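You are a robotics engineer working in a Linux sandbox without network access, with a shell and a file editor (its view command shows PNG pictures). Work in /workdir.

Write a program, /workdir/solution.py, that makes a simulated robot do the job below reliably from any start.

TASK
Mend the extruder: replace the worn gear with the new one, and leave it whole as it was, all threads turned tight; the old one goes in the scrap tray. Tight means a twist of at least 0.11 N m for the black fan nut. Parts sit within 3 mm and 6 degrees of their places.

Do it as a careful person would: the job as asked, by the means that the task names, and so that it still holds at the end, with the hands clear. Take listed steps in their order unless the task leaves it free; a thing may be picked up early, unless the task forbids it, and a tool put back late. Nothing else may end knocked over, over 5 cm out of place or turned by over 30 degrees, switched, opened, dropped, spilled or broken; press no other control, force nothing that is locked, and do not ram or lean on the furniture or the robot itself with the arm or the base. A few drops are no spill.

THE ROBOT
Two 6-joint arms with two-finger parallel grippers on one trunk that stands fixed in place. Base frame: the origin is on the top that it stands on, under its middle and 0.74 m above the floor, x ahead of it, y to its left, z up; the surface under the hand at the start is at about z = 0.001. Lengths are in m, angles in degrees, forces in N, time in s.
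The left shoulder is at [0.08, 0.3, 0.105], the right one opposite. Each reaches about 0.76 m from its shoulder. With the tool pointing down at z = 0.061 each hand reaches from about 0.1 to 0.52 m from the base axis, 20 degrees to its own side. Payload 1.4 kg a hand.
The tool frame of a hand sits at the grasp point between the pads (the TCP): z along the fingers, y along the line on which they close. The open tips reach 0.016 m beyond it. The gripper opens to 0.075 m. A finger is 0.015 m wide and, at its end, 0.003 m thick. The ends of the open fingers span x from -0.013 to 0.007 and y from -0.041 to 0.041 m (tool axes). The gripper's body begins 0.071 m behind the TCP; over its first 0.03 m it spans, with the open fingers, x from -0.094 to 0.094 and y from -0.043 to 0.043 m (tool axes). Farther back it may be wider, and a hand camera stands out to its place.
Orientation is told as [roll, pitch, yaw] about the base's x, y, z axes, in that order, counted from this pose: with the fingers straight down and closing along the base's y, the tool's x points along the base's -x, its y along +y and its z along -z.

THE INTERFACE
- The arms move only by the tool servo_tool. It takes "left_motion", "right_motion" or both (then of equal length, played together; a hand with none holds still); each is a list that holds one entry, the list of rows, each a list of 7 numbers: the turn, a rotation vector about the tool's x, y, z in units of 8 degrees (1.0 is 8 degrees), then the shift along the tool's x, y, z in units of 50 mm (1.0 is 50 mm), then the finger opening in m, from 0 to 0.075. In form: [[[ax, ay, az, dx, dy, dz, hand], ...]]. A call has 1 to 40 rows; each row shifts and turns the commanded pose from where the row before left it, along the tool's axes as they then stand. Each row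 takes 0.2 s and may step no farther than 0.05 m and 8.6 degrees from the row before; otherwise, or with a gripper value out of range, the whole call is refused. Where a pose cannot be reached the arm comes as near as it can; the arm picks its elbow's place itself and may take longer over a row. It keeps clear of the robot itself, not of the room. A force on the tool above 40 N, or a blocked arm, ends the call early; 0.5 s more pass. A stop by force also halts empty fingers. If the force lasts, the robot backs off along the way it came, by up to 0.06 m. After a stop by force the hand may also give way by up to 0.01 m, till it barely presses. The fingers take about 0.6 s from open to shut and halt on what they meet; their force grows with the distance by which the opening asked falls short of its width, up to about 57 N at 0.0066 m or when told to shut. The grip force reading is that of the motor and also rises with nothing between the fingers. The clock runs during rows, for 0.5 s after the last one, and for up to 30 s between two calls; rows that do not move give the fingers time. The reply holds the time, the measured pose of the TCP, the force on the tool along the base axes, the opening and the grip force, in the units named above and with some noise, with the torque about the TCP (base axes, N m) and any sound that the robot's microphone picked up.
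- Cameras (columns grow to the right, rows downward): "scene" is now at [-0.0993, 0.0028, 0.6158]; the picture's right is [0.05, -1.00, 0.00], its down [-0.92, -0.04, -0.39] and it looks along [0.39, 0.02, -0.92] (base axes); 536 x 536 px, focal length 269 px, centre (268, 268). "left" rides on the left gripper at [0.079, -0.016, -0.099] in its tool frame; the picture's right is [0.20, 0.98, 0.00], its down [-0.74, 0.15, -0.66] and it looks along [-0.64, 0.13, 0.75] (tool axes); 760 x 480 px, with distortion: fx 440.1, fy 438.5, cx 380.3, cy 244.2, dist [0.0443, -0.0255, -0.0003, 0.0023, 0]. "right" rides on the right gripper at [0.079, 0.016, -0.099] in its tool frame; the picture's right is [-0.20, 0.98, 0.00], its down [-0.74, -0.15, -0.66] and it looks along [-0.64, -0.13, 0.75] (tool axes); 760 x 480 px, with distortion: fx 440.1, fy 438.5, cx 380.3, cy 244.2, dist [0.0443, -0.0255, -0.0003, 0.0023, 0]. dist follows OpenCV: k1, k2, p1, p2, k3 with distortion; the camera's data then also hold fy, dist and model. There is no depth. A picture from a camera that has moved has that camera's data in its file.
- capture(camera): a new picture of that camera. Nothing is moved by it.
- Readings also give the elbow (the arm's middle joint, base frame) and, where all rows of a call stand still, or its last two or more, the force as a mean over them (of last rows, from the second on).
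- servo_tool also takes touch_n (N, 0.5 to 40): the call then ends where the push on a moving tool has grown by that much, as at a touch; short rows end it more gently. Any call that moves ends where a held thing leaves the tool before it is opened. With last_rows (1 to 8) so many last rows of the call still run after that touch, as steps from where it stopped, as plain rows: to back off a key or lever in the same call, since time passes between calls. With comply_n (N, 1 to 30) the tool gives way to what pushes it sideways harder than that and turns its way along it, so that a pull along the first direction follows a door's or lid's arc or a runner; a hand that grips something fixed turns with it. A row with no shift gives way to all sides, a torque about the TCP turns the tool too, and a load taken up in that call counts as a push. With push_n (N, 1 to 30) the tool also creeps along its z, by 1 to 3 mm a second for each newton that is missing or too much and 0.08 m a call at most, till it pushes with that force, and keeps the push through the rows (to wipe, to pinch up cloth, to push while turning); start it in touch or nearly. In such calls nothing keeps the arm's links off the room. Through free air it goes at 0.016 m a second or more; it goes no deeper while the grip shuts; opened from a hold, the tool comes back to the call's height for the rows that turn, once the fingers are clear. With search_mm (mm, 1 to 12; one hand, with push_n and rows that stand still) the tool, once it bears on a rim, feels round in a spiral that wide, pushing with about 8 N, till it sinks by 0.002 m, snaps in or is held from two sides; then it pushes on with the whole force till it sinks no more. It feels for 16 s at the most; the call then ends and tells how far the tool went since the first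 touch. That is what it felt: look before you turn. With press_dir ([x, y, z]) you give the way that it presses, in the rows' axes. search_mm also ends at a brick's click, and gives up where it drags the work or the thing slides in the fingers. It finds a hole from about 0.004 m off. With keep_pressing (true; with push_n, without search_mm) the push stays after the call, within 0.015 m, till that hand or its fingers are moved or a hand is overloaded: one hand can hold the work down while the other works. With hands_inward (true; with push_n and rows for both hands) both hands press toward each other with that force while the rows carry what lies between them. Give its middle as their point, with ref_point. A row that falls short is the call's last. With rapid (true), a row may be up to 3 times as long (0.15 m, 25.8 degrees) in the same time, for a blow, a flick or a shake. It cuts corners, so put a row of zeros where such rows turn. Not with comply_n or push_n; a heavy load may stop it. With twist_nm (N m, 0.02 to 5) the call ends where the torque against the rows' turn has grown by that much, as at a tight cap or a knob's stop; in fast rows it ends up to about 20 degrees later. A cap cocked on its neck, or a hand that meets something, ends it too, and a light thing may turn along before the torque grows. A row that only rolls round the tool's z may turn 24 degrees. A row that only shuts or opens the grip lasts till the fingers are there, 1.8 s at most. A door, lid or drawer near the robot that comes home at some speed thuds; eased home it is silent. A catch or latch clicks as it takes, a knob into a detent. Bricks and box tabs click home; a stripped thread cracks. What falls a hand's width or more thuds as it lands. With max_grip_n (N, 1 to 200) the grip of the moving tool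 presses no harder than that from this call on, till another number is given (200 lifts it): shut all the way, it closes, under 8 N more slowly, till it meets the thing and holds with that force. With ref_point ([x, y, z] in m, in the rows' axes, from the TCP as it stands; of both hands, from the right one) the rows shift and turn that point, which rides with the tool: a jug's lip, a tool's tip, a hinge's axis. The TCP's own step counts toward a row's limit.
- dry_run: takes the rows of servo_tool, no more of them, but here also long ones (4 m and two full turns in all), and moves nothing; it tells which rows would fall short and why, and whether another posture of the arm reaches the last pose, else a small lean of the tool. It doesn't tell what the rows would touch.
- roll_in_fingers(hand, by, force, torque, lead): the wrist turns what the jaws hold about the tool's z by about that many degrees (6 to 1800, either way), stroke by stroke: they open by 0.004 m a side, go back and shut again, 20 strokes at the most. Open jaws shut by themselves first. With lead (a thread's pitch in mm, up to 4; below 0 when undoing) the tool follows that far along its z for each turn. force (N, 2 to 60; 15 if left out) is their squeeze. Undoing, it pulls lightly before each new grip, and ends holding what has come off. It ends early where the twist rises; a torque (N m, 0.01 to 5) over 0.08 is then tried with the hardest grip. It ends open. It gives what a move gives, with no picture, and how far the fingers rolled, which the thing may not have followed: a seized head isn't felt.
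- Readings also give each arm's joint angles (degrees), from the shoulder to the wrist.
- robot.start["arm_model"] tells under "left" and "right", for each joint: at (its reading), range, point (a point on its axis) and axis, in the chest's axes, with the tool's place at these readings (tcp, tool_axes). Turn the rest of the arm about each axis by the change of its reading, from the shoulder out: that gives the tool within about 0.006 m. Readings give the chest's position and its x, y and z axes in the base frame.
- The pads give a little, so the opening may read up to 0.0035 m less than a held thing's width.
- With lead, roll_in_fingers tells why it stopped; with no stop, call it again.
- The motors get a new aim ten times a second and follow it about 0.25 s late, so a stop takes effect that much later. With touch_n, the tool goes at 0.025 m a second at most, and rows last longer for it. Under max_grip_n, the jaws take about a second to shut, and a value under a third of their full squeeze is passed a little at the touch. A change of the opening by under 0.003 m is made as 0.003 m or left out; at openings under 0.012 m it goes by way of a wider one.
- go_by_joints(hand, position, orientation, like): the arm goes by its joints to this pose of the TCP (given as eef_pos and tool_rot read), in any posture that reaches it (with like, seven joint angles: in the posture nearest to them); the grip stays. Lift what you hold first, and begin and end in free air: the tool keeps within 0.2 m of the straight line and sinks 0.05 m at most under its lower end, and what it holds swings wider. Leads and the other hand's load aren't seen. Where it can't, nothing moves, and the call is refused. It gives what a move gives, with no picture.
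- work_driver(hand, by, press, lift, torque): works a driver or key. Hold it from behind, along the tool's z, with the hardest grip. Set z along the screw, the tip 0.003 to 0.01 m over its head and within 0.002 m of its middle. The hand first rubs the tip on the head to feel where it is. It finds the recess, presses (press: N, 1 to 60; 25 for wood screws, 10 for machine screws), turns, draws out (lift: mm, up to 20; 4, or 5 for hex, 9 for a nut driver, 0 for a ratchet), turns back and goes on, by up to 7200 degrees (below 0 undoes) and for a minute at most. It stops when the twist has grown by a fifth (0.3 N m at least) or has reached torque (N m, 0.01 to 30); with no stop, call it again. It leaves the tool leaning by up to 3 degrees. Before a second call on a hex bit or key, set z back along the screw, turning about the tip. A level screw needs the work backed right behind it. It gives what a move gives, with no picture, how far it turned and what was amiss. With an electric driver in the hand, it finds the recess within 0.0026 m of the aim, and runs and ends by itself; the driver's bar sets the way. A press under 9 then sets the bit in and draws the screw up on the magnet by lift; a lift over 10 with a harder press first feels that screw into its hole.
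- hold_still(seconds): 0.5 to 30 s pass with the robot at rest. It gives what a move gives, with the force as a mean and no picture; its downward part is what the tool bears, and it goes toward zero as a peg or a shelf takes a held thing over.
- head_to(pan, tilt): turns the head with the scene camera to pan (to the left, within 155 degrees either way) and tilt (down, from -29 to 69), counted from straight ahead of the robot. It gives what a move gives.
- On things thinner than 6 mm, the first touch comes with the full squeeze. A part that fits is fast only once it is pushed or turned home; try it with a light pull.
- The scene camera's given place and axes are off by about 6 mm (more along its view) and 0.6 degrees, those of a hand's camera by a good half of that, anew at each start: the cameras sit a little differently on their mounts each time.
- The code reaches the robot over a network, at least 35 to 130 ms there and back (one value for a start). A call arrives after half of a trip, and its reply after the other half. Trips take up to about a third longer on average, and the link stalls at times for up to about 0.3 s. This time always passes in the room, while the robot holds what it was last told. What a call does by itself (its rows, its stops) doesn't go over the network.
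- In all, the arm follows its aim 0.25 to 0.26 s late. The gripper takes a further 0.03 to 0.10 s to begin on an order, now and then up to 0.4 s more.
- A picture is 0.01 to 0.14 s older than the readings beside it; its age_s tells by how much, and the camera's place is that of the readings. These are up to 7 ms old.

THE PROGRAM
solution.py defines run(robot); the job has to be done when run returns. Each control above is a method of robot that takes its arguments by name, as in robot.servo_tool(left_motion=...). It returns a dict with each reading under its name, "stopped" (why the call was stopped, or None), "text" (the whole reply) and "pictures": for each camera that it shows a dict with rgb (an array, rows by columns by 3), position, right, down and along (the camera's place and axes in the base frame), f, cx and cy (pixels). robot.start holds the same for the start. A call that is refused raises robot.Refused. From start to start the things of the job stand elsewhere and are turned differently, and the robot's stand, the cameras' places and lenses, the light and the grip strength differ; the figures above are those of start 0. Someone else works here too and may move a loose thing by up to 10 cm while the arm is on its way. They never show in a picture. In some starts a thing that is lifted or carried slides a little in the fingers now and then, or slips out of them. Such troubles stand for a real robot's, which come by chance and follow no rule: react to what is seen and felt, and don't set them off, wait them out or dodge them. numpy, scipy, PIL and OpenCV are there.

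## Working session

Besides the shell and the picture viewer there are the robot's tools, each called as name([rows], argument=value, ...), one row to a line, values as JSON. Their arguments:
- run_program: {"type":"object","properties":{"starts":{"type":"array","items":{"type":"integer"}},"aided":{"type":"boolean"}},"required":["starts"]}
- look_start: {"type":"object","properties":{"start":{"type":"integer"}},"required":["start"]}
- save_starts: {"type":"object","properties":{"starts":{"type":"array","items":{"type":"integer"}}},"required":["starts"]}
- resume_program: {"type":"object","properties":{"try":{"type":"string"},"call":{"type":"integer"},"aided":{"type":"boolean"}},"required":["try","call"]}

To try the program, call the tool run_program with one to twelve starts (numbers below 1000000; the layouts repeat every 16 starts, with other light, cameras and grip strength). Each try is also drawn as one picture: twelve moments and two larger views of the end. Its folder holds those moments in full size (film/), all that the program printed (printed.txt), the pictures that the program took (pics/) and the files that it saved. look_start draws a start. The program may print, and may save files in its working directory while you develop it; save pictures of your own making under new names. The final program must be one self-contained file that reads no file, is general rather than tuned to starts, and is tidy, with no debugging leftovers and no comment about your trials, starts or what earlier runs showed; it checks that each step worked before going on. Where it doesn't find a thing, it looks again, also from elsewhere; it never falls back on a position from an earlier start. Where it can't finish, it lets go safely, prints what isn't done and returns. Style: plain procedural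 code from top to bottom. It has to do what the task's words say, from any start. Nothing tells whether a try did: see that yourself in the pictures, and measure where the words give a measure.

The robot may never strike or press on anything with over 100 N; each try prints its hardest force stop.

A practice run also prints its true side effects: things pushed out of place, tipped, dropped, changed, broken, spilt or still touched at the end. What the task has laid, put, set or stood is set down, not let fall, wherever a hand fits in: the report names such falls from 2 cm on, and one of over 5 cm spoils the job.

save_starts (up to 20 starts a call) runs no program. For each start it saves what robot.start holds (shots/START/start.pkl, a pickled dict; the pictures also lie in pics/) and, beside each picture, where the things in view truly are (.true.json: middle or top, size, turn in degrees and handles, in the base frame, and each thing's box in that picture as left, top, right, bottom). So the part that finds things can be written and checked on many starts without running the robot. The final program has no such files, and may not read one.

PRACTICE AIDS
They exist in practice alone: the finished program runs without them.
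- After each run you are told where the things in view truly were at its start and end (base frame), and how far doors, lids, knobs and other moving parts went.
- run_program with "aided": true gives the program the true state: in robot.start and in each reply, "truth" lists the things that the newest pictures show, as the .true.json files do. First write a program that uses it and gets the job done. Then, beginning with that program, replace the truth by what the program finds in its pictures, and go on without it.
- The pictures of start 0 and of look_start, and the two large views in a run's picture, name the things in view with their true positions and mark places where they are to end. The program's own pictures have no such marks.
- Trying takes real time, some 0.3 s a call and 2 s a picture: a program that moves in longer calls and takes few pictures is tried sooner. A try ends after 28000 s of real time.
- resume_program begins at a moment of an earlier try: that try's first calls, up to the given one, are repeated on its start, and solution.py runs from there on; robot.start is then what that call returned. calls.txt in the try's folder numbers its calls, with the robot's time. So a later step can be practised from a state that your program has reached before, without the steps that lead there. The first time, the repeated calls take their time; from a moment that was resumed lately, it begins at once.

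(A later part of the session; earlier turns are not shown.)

```bash
cd /workdir; cut -c1-180 runs/010_start4/printed.txt | grep -vE "colour|truth black|checkpoint|undo [0-9] |undo 1[0-5]" | sed -n '1,260p' | grep -vE "grasp|round |DONE" | head -230; ls runs/010_start7/pics | sed -n '60,80p' | tr '\n' ' '
```

```text
[4 9] board [ 0.31 -0.04  0.  ] -0.314 0.938 [200.39 180.45  81.22]
[4 9] tray [ 0.36 -0.24 -0.  ] 90.935 0.887 1.0
[4 9] tray [ 0.31 -0.04  0.  ] 90.715 0.571 0.438
[4 9] tray [ 0.35 -0.24  0.  ] 90.946 0.75 1.0
[7 18] mount 0.934 [2.43 1.73 1.84] [ 0.03 -0.39  0.07]
[9 19] sight 0.725 [-4.11  4.61  0.89] [ 1.32 -1.26 -0.63]
[11 23] sight 0.863 [ 1.69 -0.12 -0.32] [-0.29 -0.3  -0.27]
[13 29] sight 0.733 [-0.22 -1.07  0.31] [0.54 0.5  0.19]
[15 32] sight 0.695 [ 0.45  0.45 -1.05] [-0.28 -0.1  -0.16]
[17 34] sight 0.734 [-0.5  -0.37  0.87] [-0.07  0.13  0.26]
[17 34] errors [ 0.09  0.17 -0.46 -1.73  0.32  0.99  0.84  0.01  0.67] [-9.08 -1.42 -0.9   1.08 -0.45 -0.39] 0.202
[20 38]    spot new gear [-62.13 -19.89   1.01] 0.0 0.959 False True
[20 38]    spot new gear [-30.57   5.07   0.99] 0.0 0.625 False True
[20 38]      truth new gear [-67.91 -19.06   2.  ] -92.0 0
[23 44] sight 0.669 [-0.32 -0.16 -0.  ] [ 0.28  0.1  -0.28]
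[23 44]    threaded near nut [-16.03  16.1  113.15] 0.264 0.868
[28 50] lower 8.3 tip [-14.37  16.04 126.61] yaw -12.9 F [ 1.  -0.2 -0.8] Mz -0.01 g 0.026 0.1 stopped in row 3 (right hand): the force on the tool changed by as much as was asked;
[29 52] lower 5.4 tip [-13.9   15.64 123.78] yaw -13.0 F [-1.2  0.   0.1] Mz 0.02 g 0.026 0.2 stopped in row 3 (right hand): the force on the tool changed by as much as was asked; 
[30 53] lower 0.7 tip [-14.64  16.17 119.06] yaw -12.9 F [-0.8  0.6 -0.6] Mz -0.04 g 0.026 0.0 stopped in row 2 (right hand): the force on the tool changed by as much as was asked;
[31 54] lower 0.7 tip [-14.64  16.17 119.06] yaw -12.9 F [ 0.  -0.3 -0.6] Mz 0.02 g 0.026 0.1 
[112 230] undo 16 rise 0.7 tip [-17.39  18.53 124.31] yaw 106.4 F [ 0.6  0.4 -2.2] Mz 0.02 g 0.016 26.6 
[117 240] undo 17 rise 0.7 tip [-16.26  17.39 121.91] yaw 106.4 F [ 1.4  2.3 -0.8] Mz -0.02 g 0.015 26.5 
[122 250] undo 18 rise 2.5 tip [-16.34  17.01 124.46] yaw 106.3 F [1.1 0.8 0.5] Mz -0.01 g 0.016 27.3 
[125 252] hold near nut 0.974 [-0.    0.27  0.41] [-0.21 -0.15 -0.01] at [-15.54  15.71 131.99] tilt 0.361
[125 252] park at [ -20. -120.    1.] -29.565
[128 263] hold near nut 0.974 [ 0.07 -0.1   0.02] [-0.75 -0.55 -0.03] at [ -19.49 -122.65   25.86] tilt 1.04
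[130 266] lower 6.0 tip [ -17.58 -119.86    5.34] yaw -42.4 F [0.4 1.1 1.4] Mz 0.02 g 0.016 27.3 stopped in row 4 (right hand): the force on the tool changed by as much as was aske
[131 266] lower 6.5 tip [ -18.08 -119.07    5.86] yaw -42.6 F [-0.5 -0.2  0.3] Mz 0.02 g 0.016 26.8 stopped in row 2 (right hand): the force on the tool changed by as much as was a
[134 269]    spot near nut [ -18.39 -118.7     1.55] 0.0 0.926 False True
[137 274] sight 0.808 [ 0.74 -0.67  0.74] [ 0.24 -0.06 -0.03]
[137 274]    threaded far nut [ 15.83 -16.1  113.17] 0.426 0.912
[145 283] lower 10.8 tip [ 16.62 -16.3  129.1 ] yaw -13.0 F [-0.3 -0.4 -0.1] Mz -0.04 g 0.026 0.1 stopped in row 2 (right hand): the force on the tool changed by as much as was ask
[146 285] lower 7.4 tip [ 16.62 -16.07 125.7 ] yaw -13.0 F [-0.5  0.8 -1.2] Mz -0.01 g 0.026 0.0 stopped in row 3 (right hand): the force on the tool changed by as much as was aske
[147 286] lower 0.3 tip [ 15.89 -16.68 118.66] yaw -13.2 F [-0.5 -0.5  0.2] Mz -0.06 g 0.026 0.1 
[228 463] undo 16 rise 0.8 tip [ 15.67 -15.43 122.95] yaw 106.5 F [ 1.2  0.9 -0.4] Mz 0.01 g 0.016 26.7 
[233 473] undo 17 rise 1.2 tip [ 15.72 -15.51 122.79] yaw 106.4 F [-1.4 -1.  -5.3] Mz 0.01 g 0.015 26.5 
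[238 484] undo 18 rise 2.4 tip [ 14.93 -15.98 124.27] yaw 106.9 F [ 1.1 -0.1  0.3] Mz -0.01 g 0.016 27.1 
[241 486] hold far nut 0.892 [-0.15  0.38  0.57] [-0.22 -0.11 -0.01] at [ 15.95 -16.7  132.9 ] tilt 0.27
[241 486] park at [  40. -110.    1.] 15.951
[243 493] hold far nut 0.973 [ 0.12 -0.02 -0.1 ] [-0.02 -0.21 -0.01] at [  39.91 -109.19   23.48] tilt 0.065
[245 496] lower 5.8 tip [  39.78 -109.69    4.97] yaw 3.2 F [0.9 0.4 1.1] Mz -0.01 g 0.016 27.1 stopped in row 4 (right hand): the force on the tool changed by as much as was asked
[246 497] lower 5.8 tip [  39.23 -109.68    4.93] yaw 3.3 F [0.5 0.5 1.3] Mz 0.02 g 0.016 27.1 stopped in row 2 (right hand): the force on the tool changed by as much as was asked;
[249 500]    spot far nut [  40.   -110.84    0.84] 0.0 0.838 False True
[252 505] sight 0.641 [ 0.41 -0.22 -0.73] [-0.13  0.3  -0.14]
[252 505]    threaded fan guard [ -0.21  -0.02 107.55] 0.259 0.935
[252 505]      truth fan guard [ -1.91   2.94 107.  ] -90.0 0
[258 512] lower 5.6 tip [  0.19  -0.47 115.37] yaw -0.1 F [-0.1  0.1 -0.1] Mz -0.01 g 0.055 0.0 stopped in row 2 (right hand): the force on the tool changed by as much as was asked
[259 513] lower 1.0 tip [  0.34   0.98 110.85] yaw -0.5 F [-0.3 -0.7 -0.2] Mz -0.05 g 0.055 0.1 
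[264 518] hold fan guard 0.817 [0.61 0.03 0.42] [-0.05  0.23 -0.1 ] at [  1.81  -1.25 131.89] tilt 0.109
[264 518]      truth fan guard [ -0.91   2.94 131.  ] -90.0 0
[264 518] park at [-170.   20.    1.] 74.666
[266 524] hold fan guard 0.924 [ 0.08  0.21 -0.14] [ 0.1  -0.13 -0.13] at [-168.21   20.27   25.49] tilt 0.544
[266 524]      truth fan guard [-168.91   20.94   22.  ] -15.0 1
[268 527] lower 8.9 tip [-170.63   19.52    6.07] yaw 75.0 F [-0.2 -1.8  0.2] Mz 0.04 g 0.04 26.3 stopped in row 3 (right hand): the force on the tool changed by as much as was ask
[269 528] lower 8.7 tip [-171.05   19.63    5.87] yaw 75.1 F [-0.2  1.2  0.8] Mz -0.02 g 0.04 27.2 stopped in row 2 (right hand): the force on the tool changed by as much as was as
[272 531]    spot fan guard [-170.57   20.05    3.57] 74.939 0.955 False True
[272 531]      truth fan guard [-170.91   19.94    0.  ] -15.0 0
[275 538] sight 0.587 [-0.82  1.39  0.42] [0.01 0.17 0.36]
[275 538]    threaded fan [ 0.37 -0.01 97.27] 0.472 0.879
[275 538]      truth cooling fan [-1.91  2.94 97.  ] -90.0 0
[282 547] lower 0.4 tip [  0.17   0.11 101.19] yaw -0.3 F [1.9 1.  1. ] Mz 0.01 g 0.055 0.1 stopped in row 3 (right hand): the force on the tool changed by as much as was asked; th
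[283 548] lower 1.6 tip [  0.7    0.1  102.41] yaw -0.4 F [-0.1  0.4 -0.3] Mz 0.02 g 0.055 0.1 
[288 553] sight 0.62 [ 0.53 -1.17  0.62] [ 0.11 -0.   -0.17]
[288 553]    threaded fan [ 0.14 -0.02 97.65] 0.302 0.872
[288 553]      truth cooling fan [-1.91  2.94 97.  ] -90.0 0
[295 562] lower -0.1 tip [  0.62  -0.34 100.78] yaw 0.1 F [0.5 1.3 1.2] Mz 0.04 g 0.055 0.0 
[298 566] hold fan 0.742 [ 0.18 -0.17  0.3 ] [-0.05 -0.29 -0.18] at [  0.57   0.52 133.56] tilt 0.326
[298 566]      truth cooling fan [ -1.91   3.94 134.  ] -90.0 0
[298 566] park at [-80. -90.   1.] 45.614
[300 572] hold fan 0.758 [ 0.2   0.15 -0.12] [ 0.25 -0.15  0.26] at [-78.83 -89.65  23.68] tilt 0.261
[300 572]      truth cooling fan [-80.91 -88.06  24.  ] -44.0 1
[302 574] lower 6.2 tip [-81.94 -90.38   5.08] yaw 46.3 F [0.7 2.1 1. ] Mz -0.01 g 0.04 27.6 stopped in row 4 (right hand): the force on the tool changed by as much as was asked; t
[303 575] lower 6.2 tip [-81.85 -90.5    5.06] yaw 46.3 F [ 0.2 -0.5 -0.2] Mz -0.02 g 0.04 27.5 stopped in row 2 (right hand): the force on the tool changed by as much as was asked
[306 578]    spot fan [-81.81 -91.73   1.6 ] 45.952 0.872 False True
[306 578]      truth cooling fan [-83.91 -90.06   2.  ] -44.0 0
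[309 583] sight 0.667 [-0.58  1.33 -0.75] [-0.15 -0.    0.1 ]
[309 583]    threaded heat sink [-0.26  0.15 86.99] 0.839 0.995
[309 583]      truth heat sink [-1.91  2.94 86.5 ] -90.0 0
[315 591] lower 10.6 tip [  0.44   0.77 100.93] yaw -0.1 F [0.9 0.5 0.1] Mz 0.0 g 0.055 0.1 stopped in row 2 (right hand): the force on the tool changed by as much as was asked; th
[316 593] lower 0.8 tip [ 0.99 -0.62 91.12] yaw -0.5 F [ 0.  -0.3  0. ] Mz 0.03 g 0.055 0.0 
[320 598] hold heat sink 0.723 [0.15 0.01 0.75] [ 0.45 -2.93  0.19] at [  1.62   0.45 132.15] tilt 3.002
[320 598]      truth heat sink [ -1.91   2.94 131.5 ] -90.0 0
[320 598] park at [100. -90.   1.] 26.942
[322 602] hold heat sink 0.843 [-0.96 -0.54 -0.24] [-1.31  2.25 -0.35] at [ 98.   -90.46  24.  ] tilt 2.597
[322 602]      truth heat sink [ 97.09 -88.06  25.5 ] -63.0 3
[324 605] lower 5.1 tip [102.35 -89.97   3.75] yaw 27.0 F [-0.6 -0.8  0.2] Mz -0.03 g 0.04 27.1 stopped in row 4 (right hand): the force on the tool changed by as much as was asked
[325 606] lower 5.1 tip [102.25 -89.77   3.75] yaw 27.0 F [0.1 0.2 0.7] Mz 0.01 g 0.04 27.9 stopped in row 2 (right hand): the force on the tool changed by as much as was asked; th
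[328 609]    spot heat sink [100.71 -90.76   0.53] 27.098 0.918 False True
[328 609]      truth heat sink [100.09 -89.06   2.5 ] -63.0 0
[331 614] sight 0.888 [ 2.5  -1.65  0.26] [ 0.14  0.6  -0.34]
[331 614]    threaded cover [ 0.63  0.11 79.3 ] 1.299 0.939
[331 614]      truth extruder cover [-1.91  3.94 78.  ] -90.0 0
[340 626] lower -0.2 tip [-0.54 -0.01 81.08] yaw -0.3 F [ 0.3 -0.5  0.5] Mz 0.02 g 0.055 0.1 
[345 633] hold cover 0.819 [0.5  0.02 0.95] [0.36 0.43 0.11] at [  2.51  -0.24 132.29] tilt 0.593
[345 633]      truth extruder cover [ -0.91   3.94 132.  ] -90.0 0
[345 633] park at [-80. 100.   1.] 65.534
[347 638] hold cover 0.766 [0.05 0.   0.01] [ 0.04 -0.21 -0.12] at [-79.09  99.5   21.27] tilt 0.61
[347 638]      truth extruder cover [-80.91  99.94  19.  ] -24.0 1
[349 641] lower 10.7 tip [-81.08  99.27   8.77] yaw 65.5 F [-0.2 -1.7  0.5] Mz 0.0 g 0.041 26.6 stopped in row 3 (right hand): the force on the tool changed by as much as was asked
[350 642] lower 10.4 tip [-81.59  99.48   8.47] yaw 65.6 F [0.7 2.6 1.3] Mz -0.02 g 0.041 26.9 stopped in row 2 (right hand): the force on the tool changed by as much as was asked;
[353 645]    spot cover [-80.57  99.68   4.16] 65.34 0.705 False True
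[353 645]      truth extruder cover [-81.91  97.94   2.  ] -24.0 0
[356 653] sight 0.79 [-2.26  0.4   0.41] [ 0.13 -1.14  0.12]
[356 653]    threaded bearing [-0.01  0.23 68.88] 0.14 0.908
[356 653]      truth shaft bearing [-1.91  3.94 69.  ] -90.0 0
[359 656] sight 0.826 [ 0.29 -0.71  0.65] [-0.06 -0.1  -0.24]
[365 664] lower 0.4 tip [-0.13  0.38 71.43] yaw -50.2 F [-0.1  0.   1.3] Mz 0.01 g 0.022 0.0 
[369 669] hold bearing 0.981 [-0.05 -0.3  -1.84] [-1.92 -1.55 -0.15] at [  0.24   0.42 130.66] tilt 4.118
[369 669]      truth shaft bearing [ -2.91   5.94 132.  ] -90.0 4
[369 669] park at [-100.  -40.    1.] 131.652
[371 677] hold bearing 0.981 [ 0.15  0.23 -0.39] [ 0.06 -0.06  0.  ] at [-98.84 -38.38  24.49] tilt 0.447
[371 677]      truth shaft bearing [-100.91  -39.06   25.  ] 42.0 3
[373 680] lower 6.5 tip [-101.99  -42.12    5.45] yaw 81.9 F [ 0.  -0.7  1.1] Mz -0.02 g 0.015 27.0 stopped in row 4 (right hand): the force on the tool changed by as much as was a
[374 681] lower 6.1 tip [-101.59  -42.98    5.01] yaw 81.7 F [-0.6  1.   1. ] Mz -0.02 g 0.015 27.3 stopped in row 2 (right hand): the force on the tool changed by as much as was a
[377 684]    spot bearing [-102.16  -43.27    1.57] 0.0 0.917 False True
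[377 684]      truth shaft bearing [-102.91  -44.06    2.  ] 42.0 0
[380 693] sight 0.886 [-0.2   0.12 -0.  ] [0.3  0.09 0.25]
[380 693]    threaded worn gear [ 0.02 -0.39 55.52] 0.185 0.982
[380 693]      truth worn gear [-1.91  3.94 55.  ] -90.0 0
[383 696] sight 0.818 [ 0.47 -1.02  0.46] [ 0.02 -0.06 -0.12]
[390 706] lower 1.4 tip [ 0.94 -1.21 66.45] yaw -55.5 F [-0.6  0.5  0.6] Mz -0.01 g 0.022 0.1 
[396 713] hold worn gear 0.939 [-0.42 -0.17  0.17] [0.34 0.57 0.05] at [  1.94   1.48 132.08] tilt 3.879
[396 713]      truth worn gear [ -0.91   6.94 132.  ] -90.0 4
[398 722] tray [ 0.34 -0.24  0.  ] 90.027 0.688 1.0
[398 722] tray [ 0.31 -0.24  0.  ] 86.42 0.072 0.576
[398 722] tray [ 0.37 -0.22  0.  ] -1.21 0.236 1.0
[398 722] scrap at [  37.59 -202.23    8.44] 0.0
[400 724] hold worn gear 0.98 [-0.03 -0.02  0.05] [-0.03 -0.03 -0.  ] at [  36.73 -200.05   31.21] tilt 0.277
[400 724]      truth worn gear [  37.09 -197.06   34.  ] -23.0 0
[402 727] lower 0.7 tip [  37.19 -202.19   15.25] yaw 12.4 F [-0.4  0.9  0.7] Mz -0.02 g 0.016 26.3 stopped in row 4 (right hand): the force on the tool changed by as much as was a
[403 728] lower 0.7 tip [  37.28 -202.38   15.25] yaw 12.4 F [ 0.2 -0.1  1.3] Mz -0.02 g 0.016 27.0 stopped in row 1 (right hand): the force on the tool changed by as much as was a
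[406 731]    spot worn gear [  35.57 -202.98    6.82] 0.0 0.73 False True
[406 731]      truth worn gear [  37.09 -200.06    6.  ] -22.0 0
[409 737]    spot new gear [-62.1  -21.39   2.28] 0.0 0.77 False True
[409 737]      truth new gear [-67.91 -19.06   2.  ] -92.0 0
[416 746] lower 0.2 tip [-59.87 -20.71  15.07] yaw 2.7 F [ 1.5 -0.2  0. ] Mz -0.03 g 0.027 0.0 
[421 751] hold new gear 0.98 [-3.68 -0.43  2.04] [0.15 0.14 0.09] at [-66.05 -22.75  16.65] tilt 0.228
[421 751]      truth new gear [-67.91 -22.06  14.  ] -94.0 0
[421 751] park at [-90.   0.   1.] 139.25
[423 757] hold new gear 0.98 [-0.23 -0.65  0.21] [0.47 0.25 0.18] at [-88.26  -1.25  24.75] tilt 0.596
[423 757]      truth new gear [-88.91  -1.06  23.  ] -13.0 1
[425 760] lower 8.9 tip [-90.03   5.63  13.94] yaw 84.3 F [-1.8 -1.1  0.4] Mz -0.02 g 0.016 26.4 stopped in row 3 (right hand): the force on the tool changed by as much as was aske
[426 760] lower 8.8 tip [-90.01   5.63  13.85] yaw 84.2 F [-0.4 -1.2  0.7] Mz -0.03 g 0.016 27.5 stopped in row 2 (right hand): the force on the tool changed by as much as was aske
[429 764]    spot new gear [-90.02   0.31   2.74] 0.0 0.973 False True
[429 764]      truth new gear [-89.91  -1.06   2.  ] -13.0 0
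[432 769]    spot new gear [-88.08  -0.79   2.63] 0.0 0.919 False True
[432 769]      truth new gear [-89.91  -1.06   2.  ] -13.0 0
[439 778] lower 0.2 tip [-88.85  -1.7   10.8 ] yaw 84.5 F [ 0.9 -0.7  0.6] Mz 0.03 g 0.027 0.1 
[443 782] hold new gear 1.0 [0.26 0.38 1.09] [0.55 0.36 0.  ] at [-86.59   0.48  15.37] tilt 0.641
[443 782]      truth new gear [-87.91  -0.06  14.  ] -14.0 0
[446 793] sight 0.901 [ 0.45 -0.18 -0.1 ] [ 0.17  0.04 -0.12]
[446 793] hold new gear 0.977 [ 0.01 -0.02 -0.19] [-0.02  0.11  0.01] at [  0.4   -1.12 133.68] tilt 4.095
[446 793]      truth new gear [ -2.91   2.94 134.  ] -154.0 4
[450 797] sight 0.846 [-1.12  0.28 -0.1 ] [-0.15 -0.13  0.13]
[450 797] hold new gear 0.955 [-0.09 -0.03 -0.04] [-0.02  0.39  0.  ] at [ 0.42 -0.03 89.25] tilt 0.165
[450 797]      truth new gear [-1.91  4.94 90.  ] -154.0 1
[452 800] at mouth tip [ 0.14  0.31 90.58] yaw -55.2 F [-0.2 -1.2  0. ] Mz -0.05 g 0.016 27.1 
[453 801] lower 5.1 tip [-0.29  1.71 87.93] yaw -55.1 F [ 0.  -0.5 -1.2] Mz 0.01 g 0.016 26.9 stopped in row 2 (right hand): the force on the tool changed by as much as was asked; 
[454 802] lower 4.6 tip [ 0.56  1.36 87.46] yaw -55.3 F [1.8 0.2 2.1] Mz 0.0 g 0.016 27.1 stopped in row 2 (right hand): the force on the tool changed by as much as was asked; the 
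[455 802]    >> the right tool went since the first touch: [0.0001, 0.0004, -0.0001]
[455 819] searched tip [ 0.78  1.49 86.66] yaw -54.8 F [ 1.3 -0.7  9.4] Mz 0.01 g 0.016 26.3 
the new gear does not slip on; trying again
[455 819] MISHAP the new gear does not slip on
[458 823] sight 0.901 [ 1.17 -0.74  0.58] [ 0.26  0.03 -0.1 ]
[458 823] hold new gear 1.0 [ 0.2  -0.27 -0.06] [-1.47 -0.84 -0.12] at [  1.46  -1.04 134.66] tilt 4.112
[458 823]      truth new gear [ -1.91   3.94 135.  ] -155.0 4
[463 828] sight 0.87 [-1.05  0.67 -0.3 ] [-0.12 -0.01  0.12]
[463 828] hold new gear 0.932 [-0.06  0.04  0.1 ] [-0.03  0.13  0.  ] at [-0.82 -0.87 89.56] tilt 0.226
[463 828]      truth new gear [-2.91  3.94 90.  ] -155.0 1
[469 836] at mouth tip [-0.22  0.75 90.86] yaw -55.2 F [-0.2 -0.9 -0.5] Mz 0.01 g 0.016 26.3 
[470 837] lower 1.1 tip [-0.58 -0.31 83.96] yaw -55.3 F [ 0.  -0.7 -0.6] Mz 0.03 g 0.016 27.1 stopped in row 3 (right hand): the force on the tool changed by as much as was asked; 
[471 838] lower 1.1 tip [-0.28 -0.01 83.96] yaw -55.3 F [-1.1 -1.6 -0.7] Mz 0.0 g 0.016 26.6 
[472 840] lower 4.4 tip [-0.47  0.54 64.29] yaw -55.1 F [-1.1 -1.9 -0.5] Mz 0.02 g 0.016 26.8 stopped in row 7 (right hand): the force on the tool changed by as much as was asked; 
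[473 842] lower 5.2 tip [-0.02  0.24 65.02] yaw -55.1 F [ 1.3  0.7 -0.2] Mz -0.04 g 0.016 27.0 stopped in row 2 (right hand): the force on the tool changed by as much as was asked;
[477 846] sight 0.888 [-0.05  0.17  0.14] [ 0.1  -0.05  0.06]
[477 846]    threaded new gear [ 0.21 -0.37 55.35] 0.428 0.983
[477 846]      truth new gear [-1.91  3.94 55.  ] -155.0 0
[480 856]    spot bearing [-102.11  -45.08    1.8 ] 0.0 0.857 False True
[480 856]      truth shaft bearing [-102.91  -44.06    2.  ] 42.0 0
[485 863] lower 0.9 tip [-102.21  -44.88    4.73] yaw 81.7 F [-0.4 -0.4  2.7] Mz 0.05 g 0.026 0.3 stopped in row 3 (right hand): the force on the tool changed by as much as was ask
[486 865] lower 1.2 tip [-102.82  -44.22    5.  ] yaw 82.1 F [ 0.5 -0.5  0.7] Mz 0.02 g 0.026 0.1 stopped in row 1 (right hand): the force on the tool changed by as much as was ask
[490 869] hold bearing 0.96 [0.54 1.15 0.03] [ 2.9  -0.42 -0.01] at [-101.68  -43.96   11.36] tilt 3.028
[490 869]      truth shaft bearing [-102.91  -44.06   11.  ] 42.0 0
[492 877] sight 0.801 [-0.01 -0.17  0.31] [-0.25 -0.12 -0.13]
[492 877] hold bearing 1.0 [ 0.19 -0.27 -0.36] [-0.51 -0.37 -0.05] at [  0.49  -0.12 136.59] tilt 4.392
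[492 877]      truth shaft bearing [ -1.91   3.94 138.  ] -90.0 5
[500 886] sight 0.802 [ 0.22 -0.14 -0.62] [-0.36  0.01 -0.21]
[500 886] hold bearing 0.922 [ 0.11 -0.14 -0.21] [-0.11 -0.15 -0.  ] at [ 1.62 -0.74 89.04] tilt 0.63
[500 886]      truth shaft bearing [-0.91  3.94 91.  ] -90.0 3
[507 895] at mouth tip [-1.63  1.87 87.58] yaw -50.3 F [ 0.3  0.  -0.2] Mz -0.01 g 0.015 27.5 
[508 896] lower 3.2 tip [-0.82  2.37 82.76] yaw -50.7 F [-1.8 -0.6  0.4] Mz 0.04 g 0.015 27.8 stopped in row 3 (right hand): the force on the tool changed by as much as was asked; 
[509 898] lower 2.8 tip [-1.02  2.39 82.28] yaw -50.8 F [-1.4  0.   0. ] Mz 0.02 g 0.015 28.1 stopped in row 1 (right hand): the force on the tool changed by as much as was asked; 
[510 899] lower 11.7 tip [-0.93  2.3  82.18] yaw -50.8 F [ 0.6 -1.1 -0.2] Mz 0.0 g 0.015 27.9 stopped in row 2 (right hand): the force on the tool changed by as much as was asked; 
[514 903] sight 0.87 [-0.96  1.09  0.02] [ 0.07 -0.1   0.16]
[516 909] sight 0.704 [ 1.08 -1.62 -1.22] [-0.03  0.02  0.07]
[516 909]      truth shaft bearing [ 38.09 160.94   5.  ] 72.0 90
[518 912] sight 0.77 [ 0.69 -0.53 -0.04] [-0.23 -0.05 -0.19]
[518 912]      truth shaft bearing [ 38.09 160.94   5.  ] 72.0 90
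[520 917] sight 0.81 [-1.95  1.27  0.69] [ 0.33 -0.02  0.38]
[520 917]      truth shaft bearing [ 38.09 160.94   5.  ] 72.0 90
the bearing is not on the extruder; trying again
[520 917] MISHAP the bearing is not on the extruder
[524 920] sight 0.813 [-0.01  0.07 -0.05] [-0.02  0.    0.12]
[524 920]      truth shaft bearing [ 38.09 160.94   5.  ] 72.0 90
[526 924] sight 0.723 [ 1.57 -0.78 -0.59] [-0.15  0.04 -0.38]
[526 924]      truth shaft bearing [ 38.09 160.94   5.  ] 72.0 90
[528 927] sight 0.745 [-0.49 -0.34 -0.16] [-0.21  0.03 -0.19]
[528 927]      truth shaft bearing [ 38.09 160.94   5.  ] 72.0 90
[530 933] sight 0.805 [-0.82  1.16  0.64] [0.29 0.07 0.66]
[530 933]      truth shaft bearing [ 38.09 160.94   5.  ] 72.0 90
[532 936]      truth shaft bearing [ 38.09 160.94   5.  ] 72.0 90
[534 940]    spot bearing [31.49 -9.13  1.01] 0.0 0.667 False False
[534 940]      truth shaft bearing [ 38.09 160.94   5.  ] 72.0 90
[536 942]      truth shaft bearing [ 38.09 160.94   5.  ] 72.0 90
[538 946]    spot bearing [-170.12   14.5     0.99] 0.0 0.512 True False
[538 946]    spot bearing [-168.23   20.23    1.02] 0.0 0.56 True False
[540 950]      truth shaft bearing [ 38.09 160.94   5.  ] 72.0 90
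[544 957]      truth shaft bearing [ 38.09 160.94   5.  ] 72.0 90
[548 968]      truth shaft bearing [ 38.09 160.94   5.  ] 72.0 90
[550 970]    spot bearing [-169.97   17.36    1.05] 0.0 0.56 True False
[552 973]      truth shaft bearing [ 38.09 160.94   5.  ] 72.0 90
[554 981]    spot bearing [-83.55 -94.91   1.05] 0.0 0.524 True False
[556 989]      truth shaft bearing [ 38.09 160.94   5.  ] 72.0 90
[562 1004]      truth shaft bearing [ 38.09 160.94   5.  ] 72.0 90
[569 1027]      truth shaft bearing [ 38.09 160.94   5.  ] 72.0 90
[576 1056]      truth shaft bearing [ 38.09 160.94   5.  ] 72.0 90
[584 1084]    spot bearing [-16.39  17.91   0.98] 0.0 0.636 False False
[584 1084]      truth shaft bearing [ 38.09 160.94   5.  ] 72.0 90
313_left.png 320_left.json 320_left.png 323_left.json 323_left.png 332_left.json 332_left.png 334_left.json 334_left.png 341_left.json 341_left.png 344_left.json 344_left.png 347_left.json 347_left.png 358_left.json 358_left.png 361_left.json 361_left.png 367_left.json 367_left.png 
```

```bash
cd /workdir && ls dev runs && wc -l dev/p*.py
```

```text
dev:
ba1.py
ba7.pkl
build.py
core.py
dbg.py
e1.py
e2.py
e3.py
e4.py
e5.py
e6.py
e7.py
e8.py
ed.py
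fake.py
fing.pkl
fing.py
fing2.py
fing3.py
fing4.py
kfit.py
kfit2.py
kin.py
lay.py
lib0.py
mk.py
mont.py
off.py
p1.py
p2.py
p3.py
p4.py
p5.py
p6.py
t1.py
t2.py
t3.py
t4.py
t5.py
t6.py
t7.py
t8.py
vis0.py

runs:
002_start0
003_start0
004_start7
005_start7
006_start7
007_start7
008_start3
009_start6
010_start4
010_start7
  252 dev/p1.py
  216 dev/p2.py
  148 dev/p3.py
  173 dev/p4.py
  248 dev/p5.py
  416 dev/p6.py
 1453 total
```

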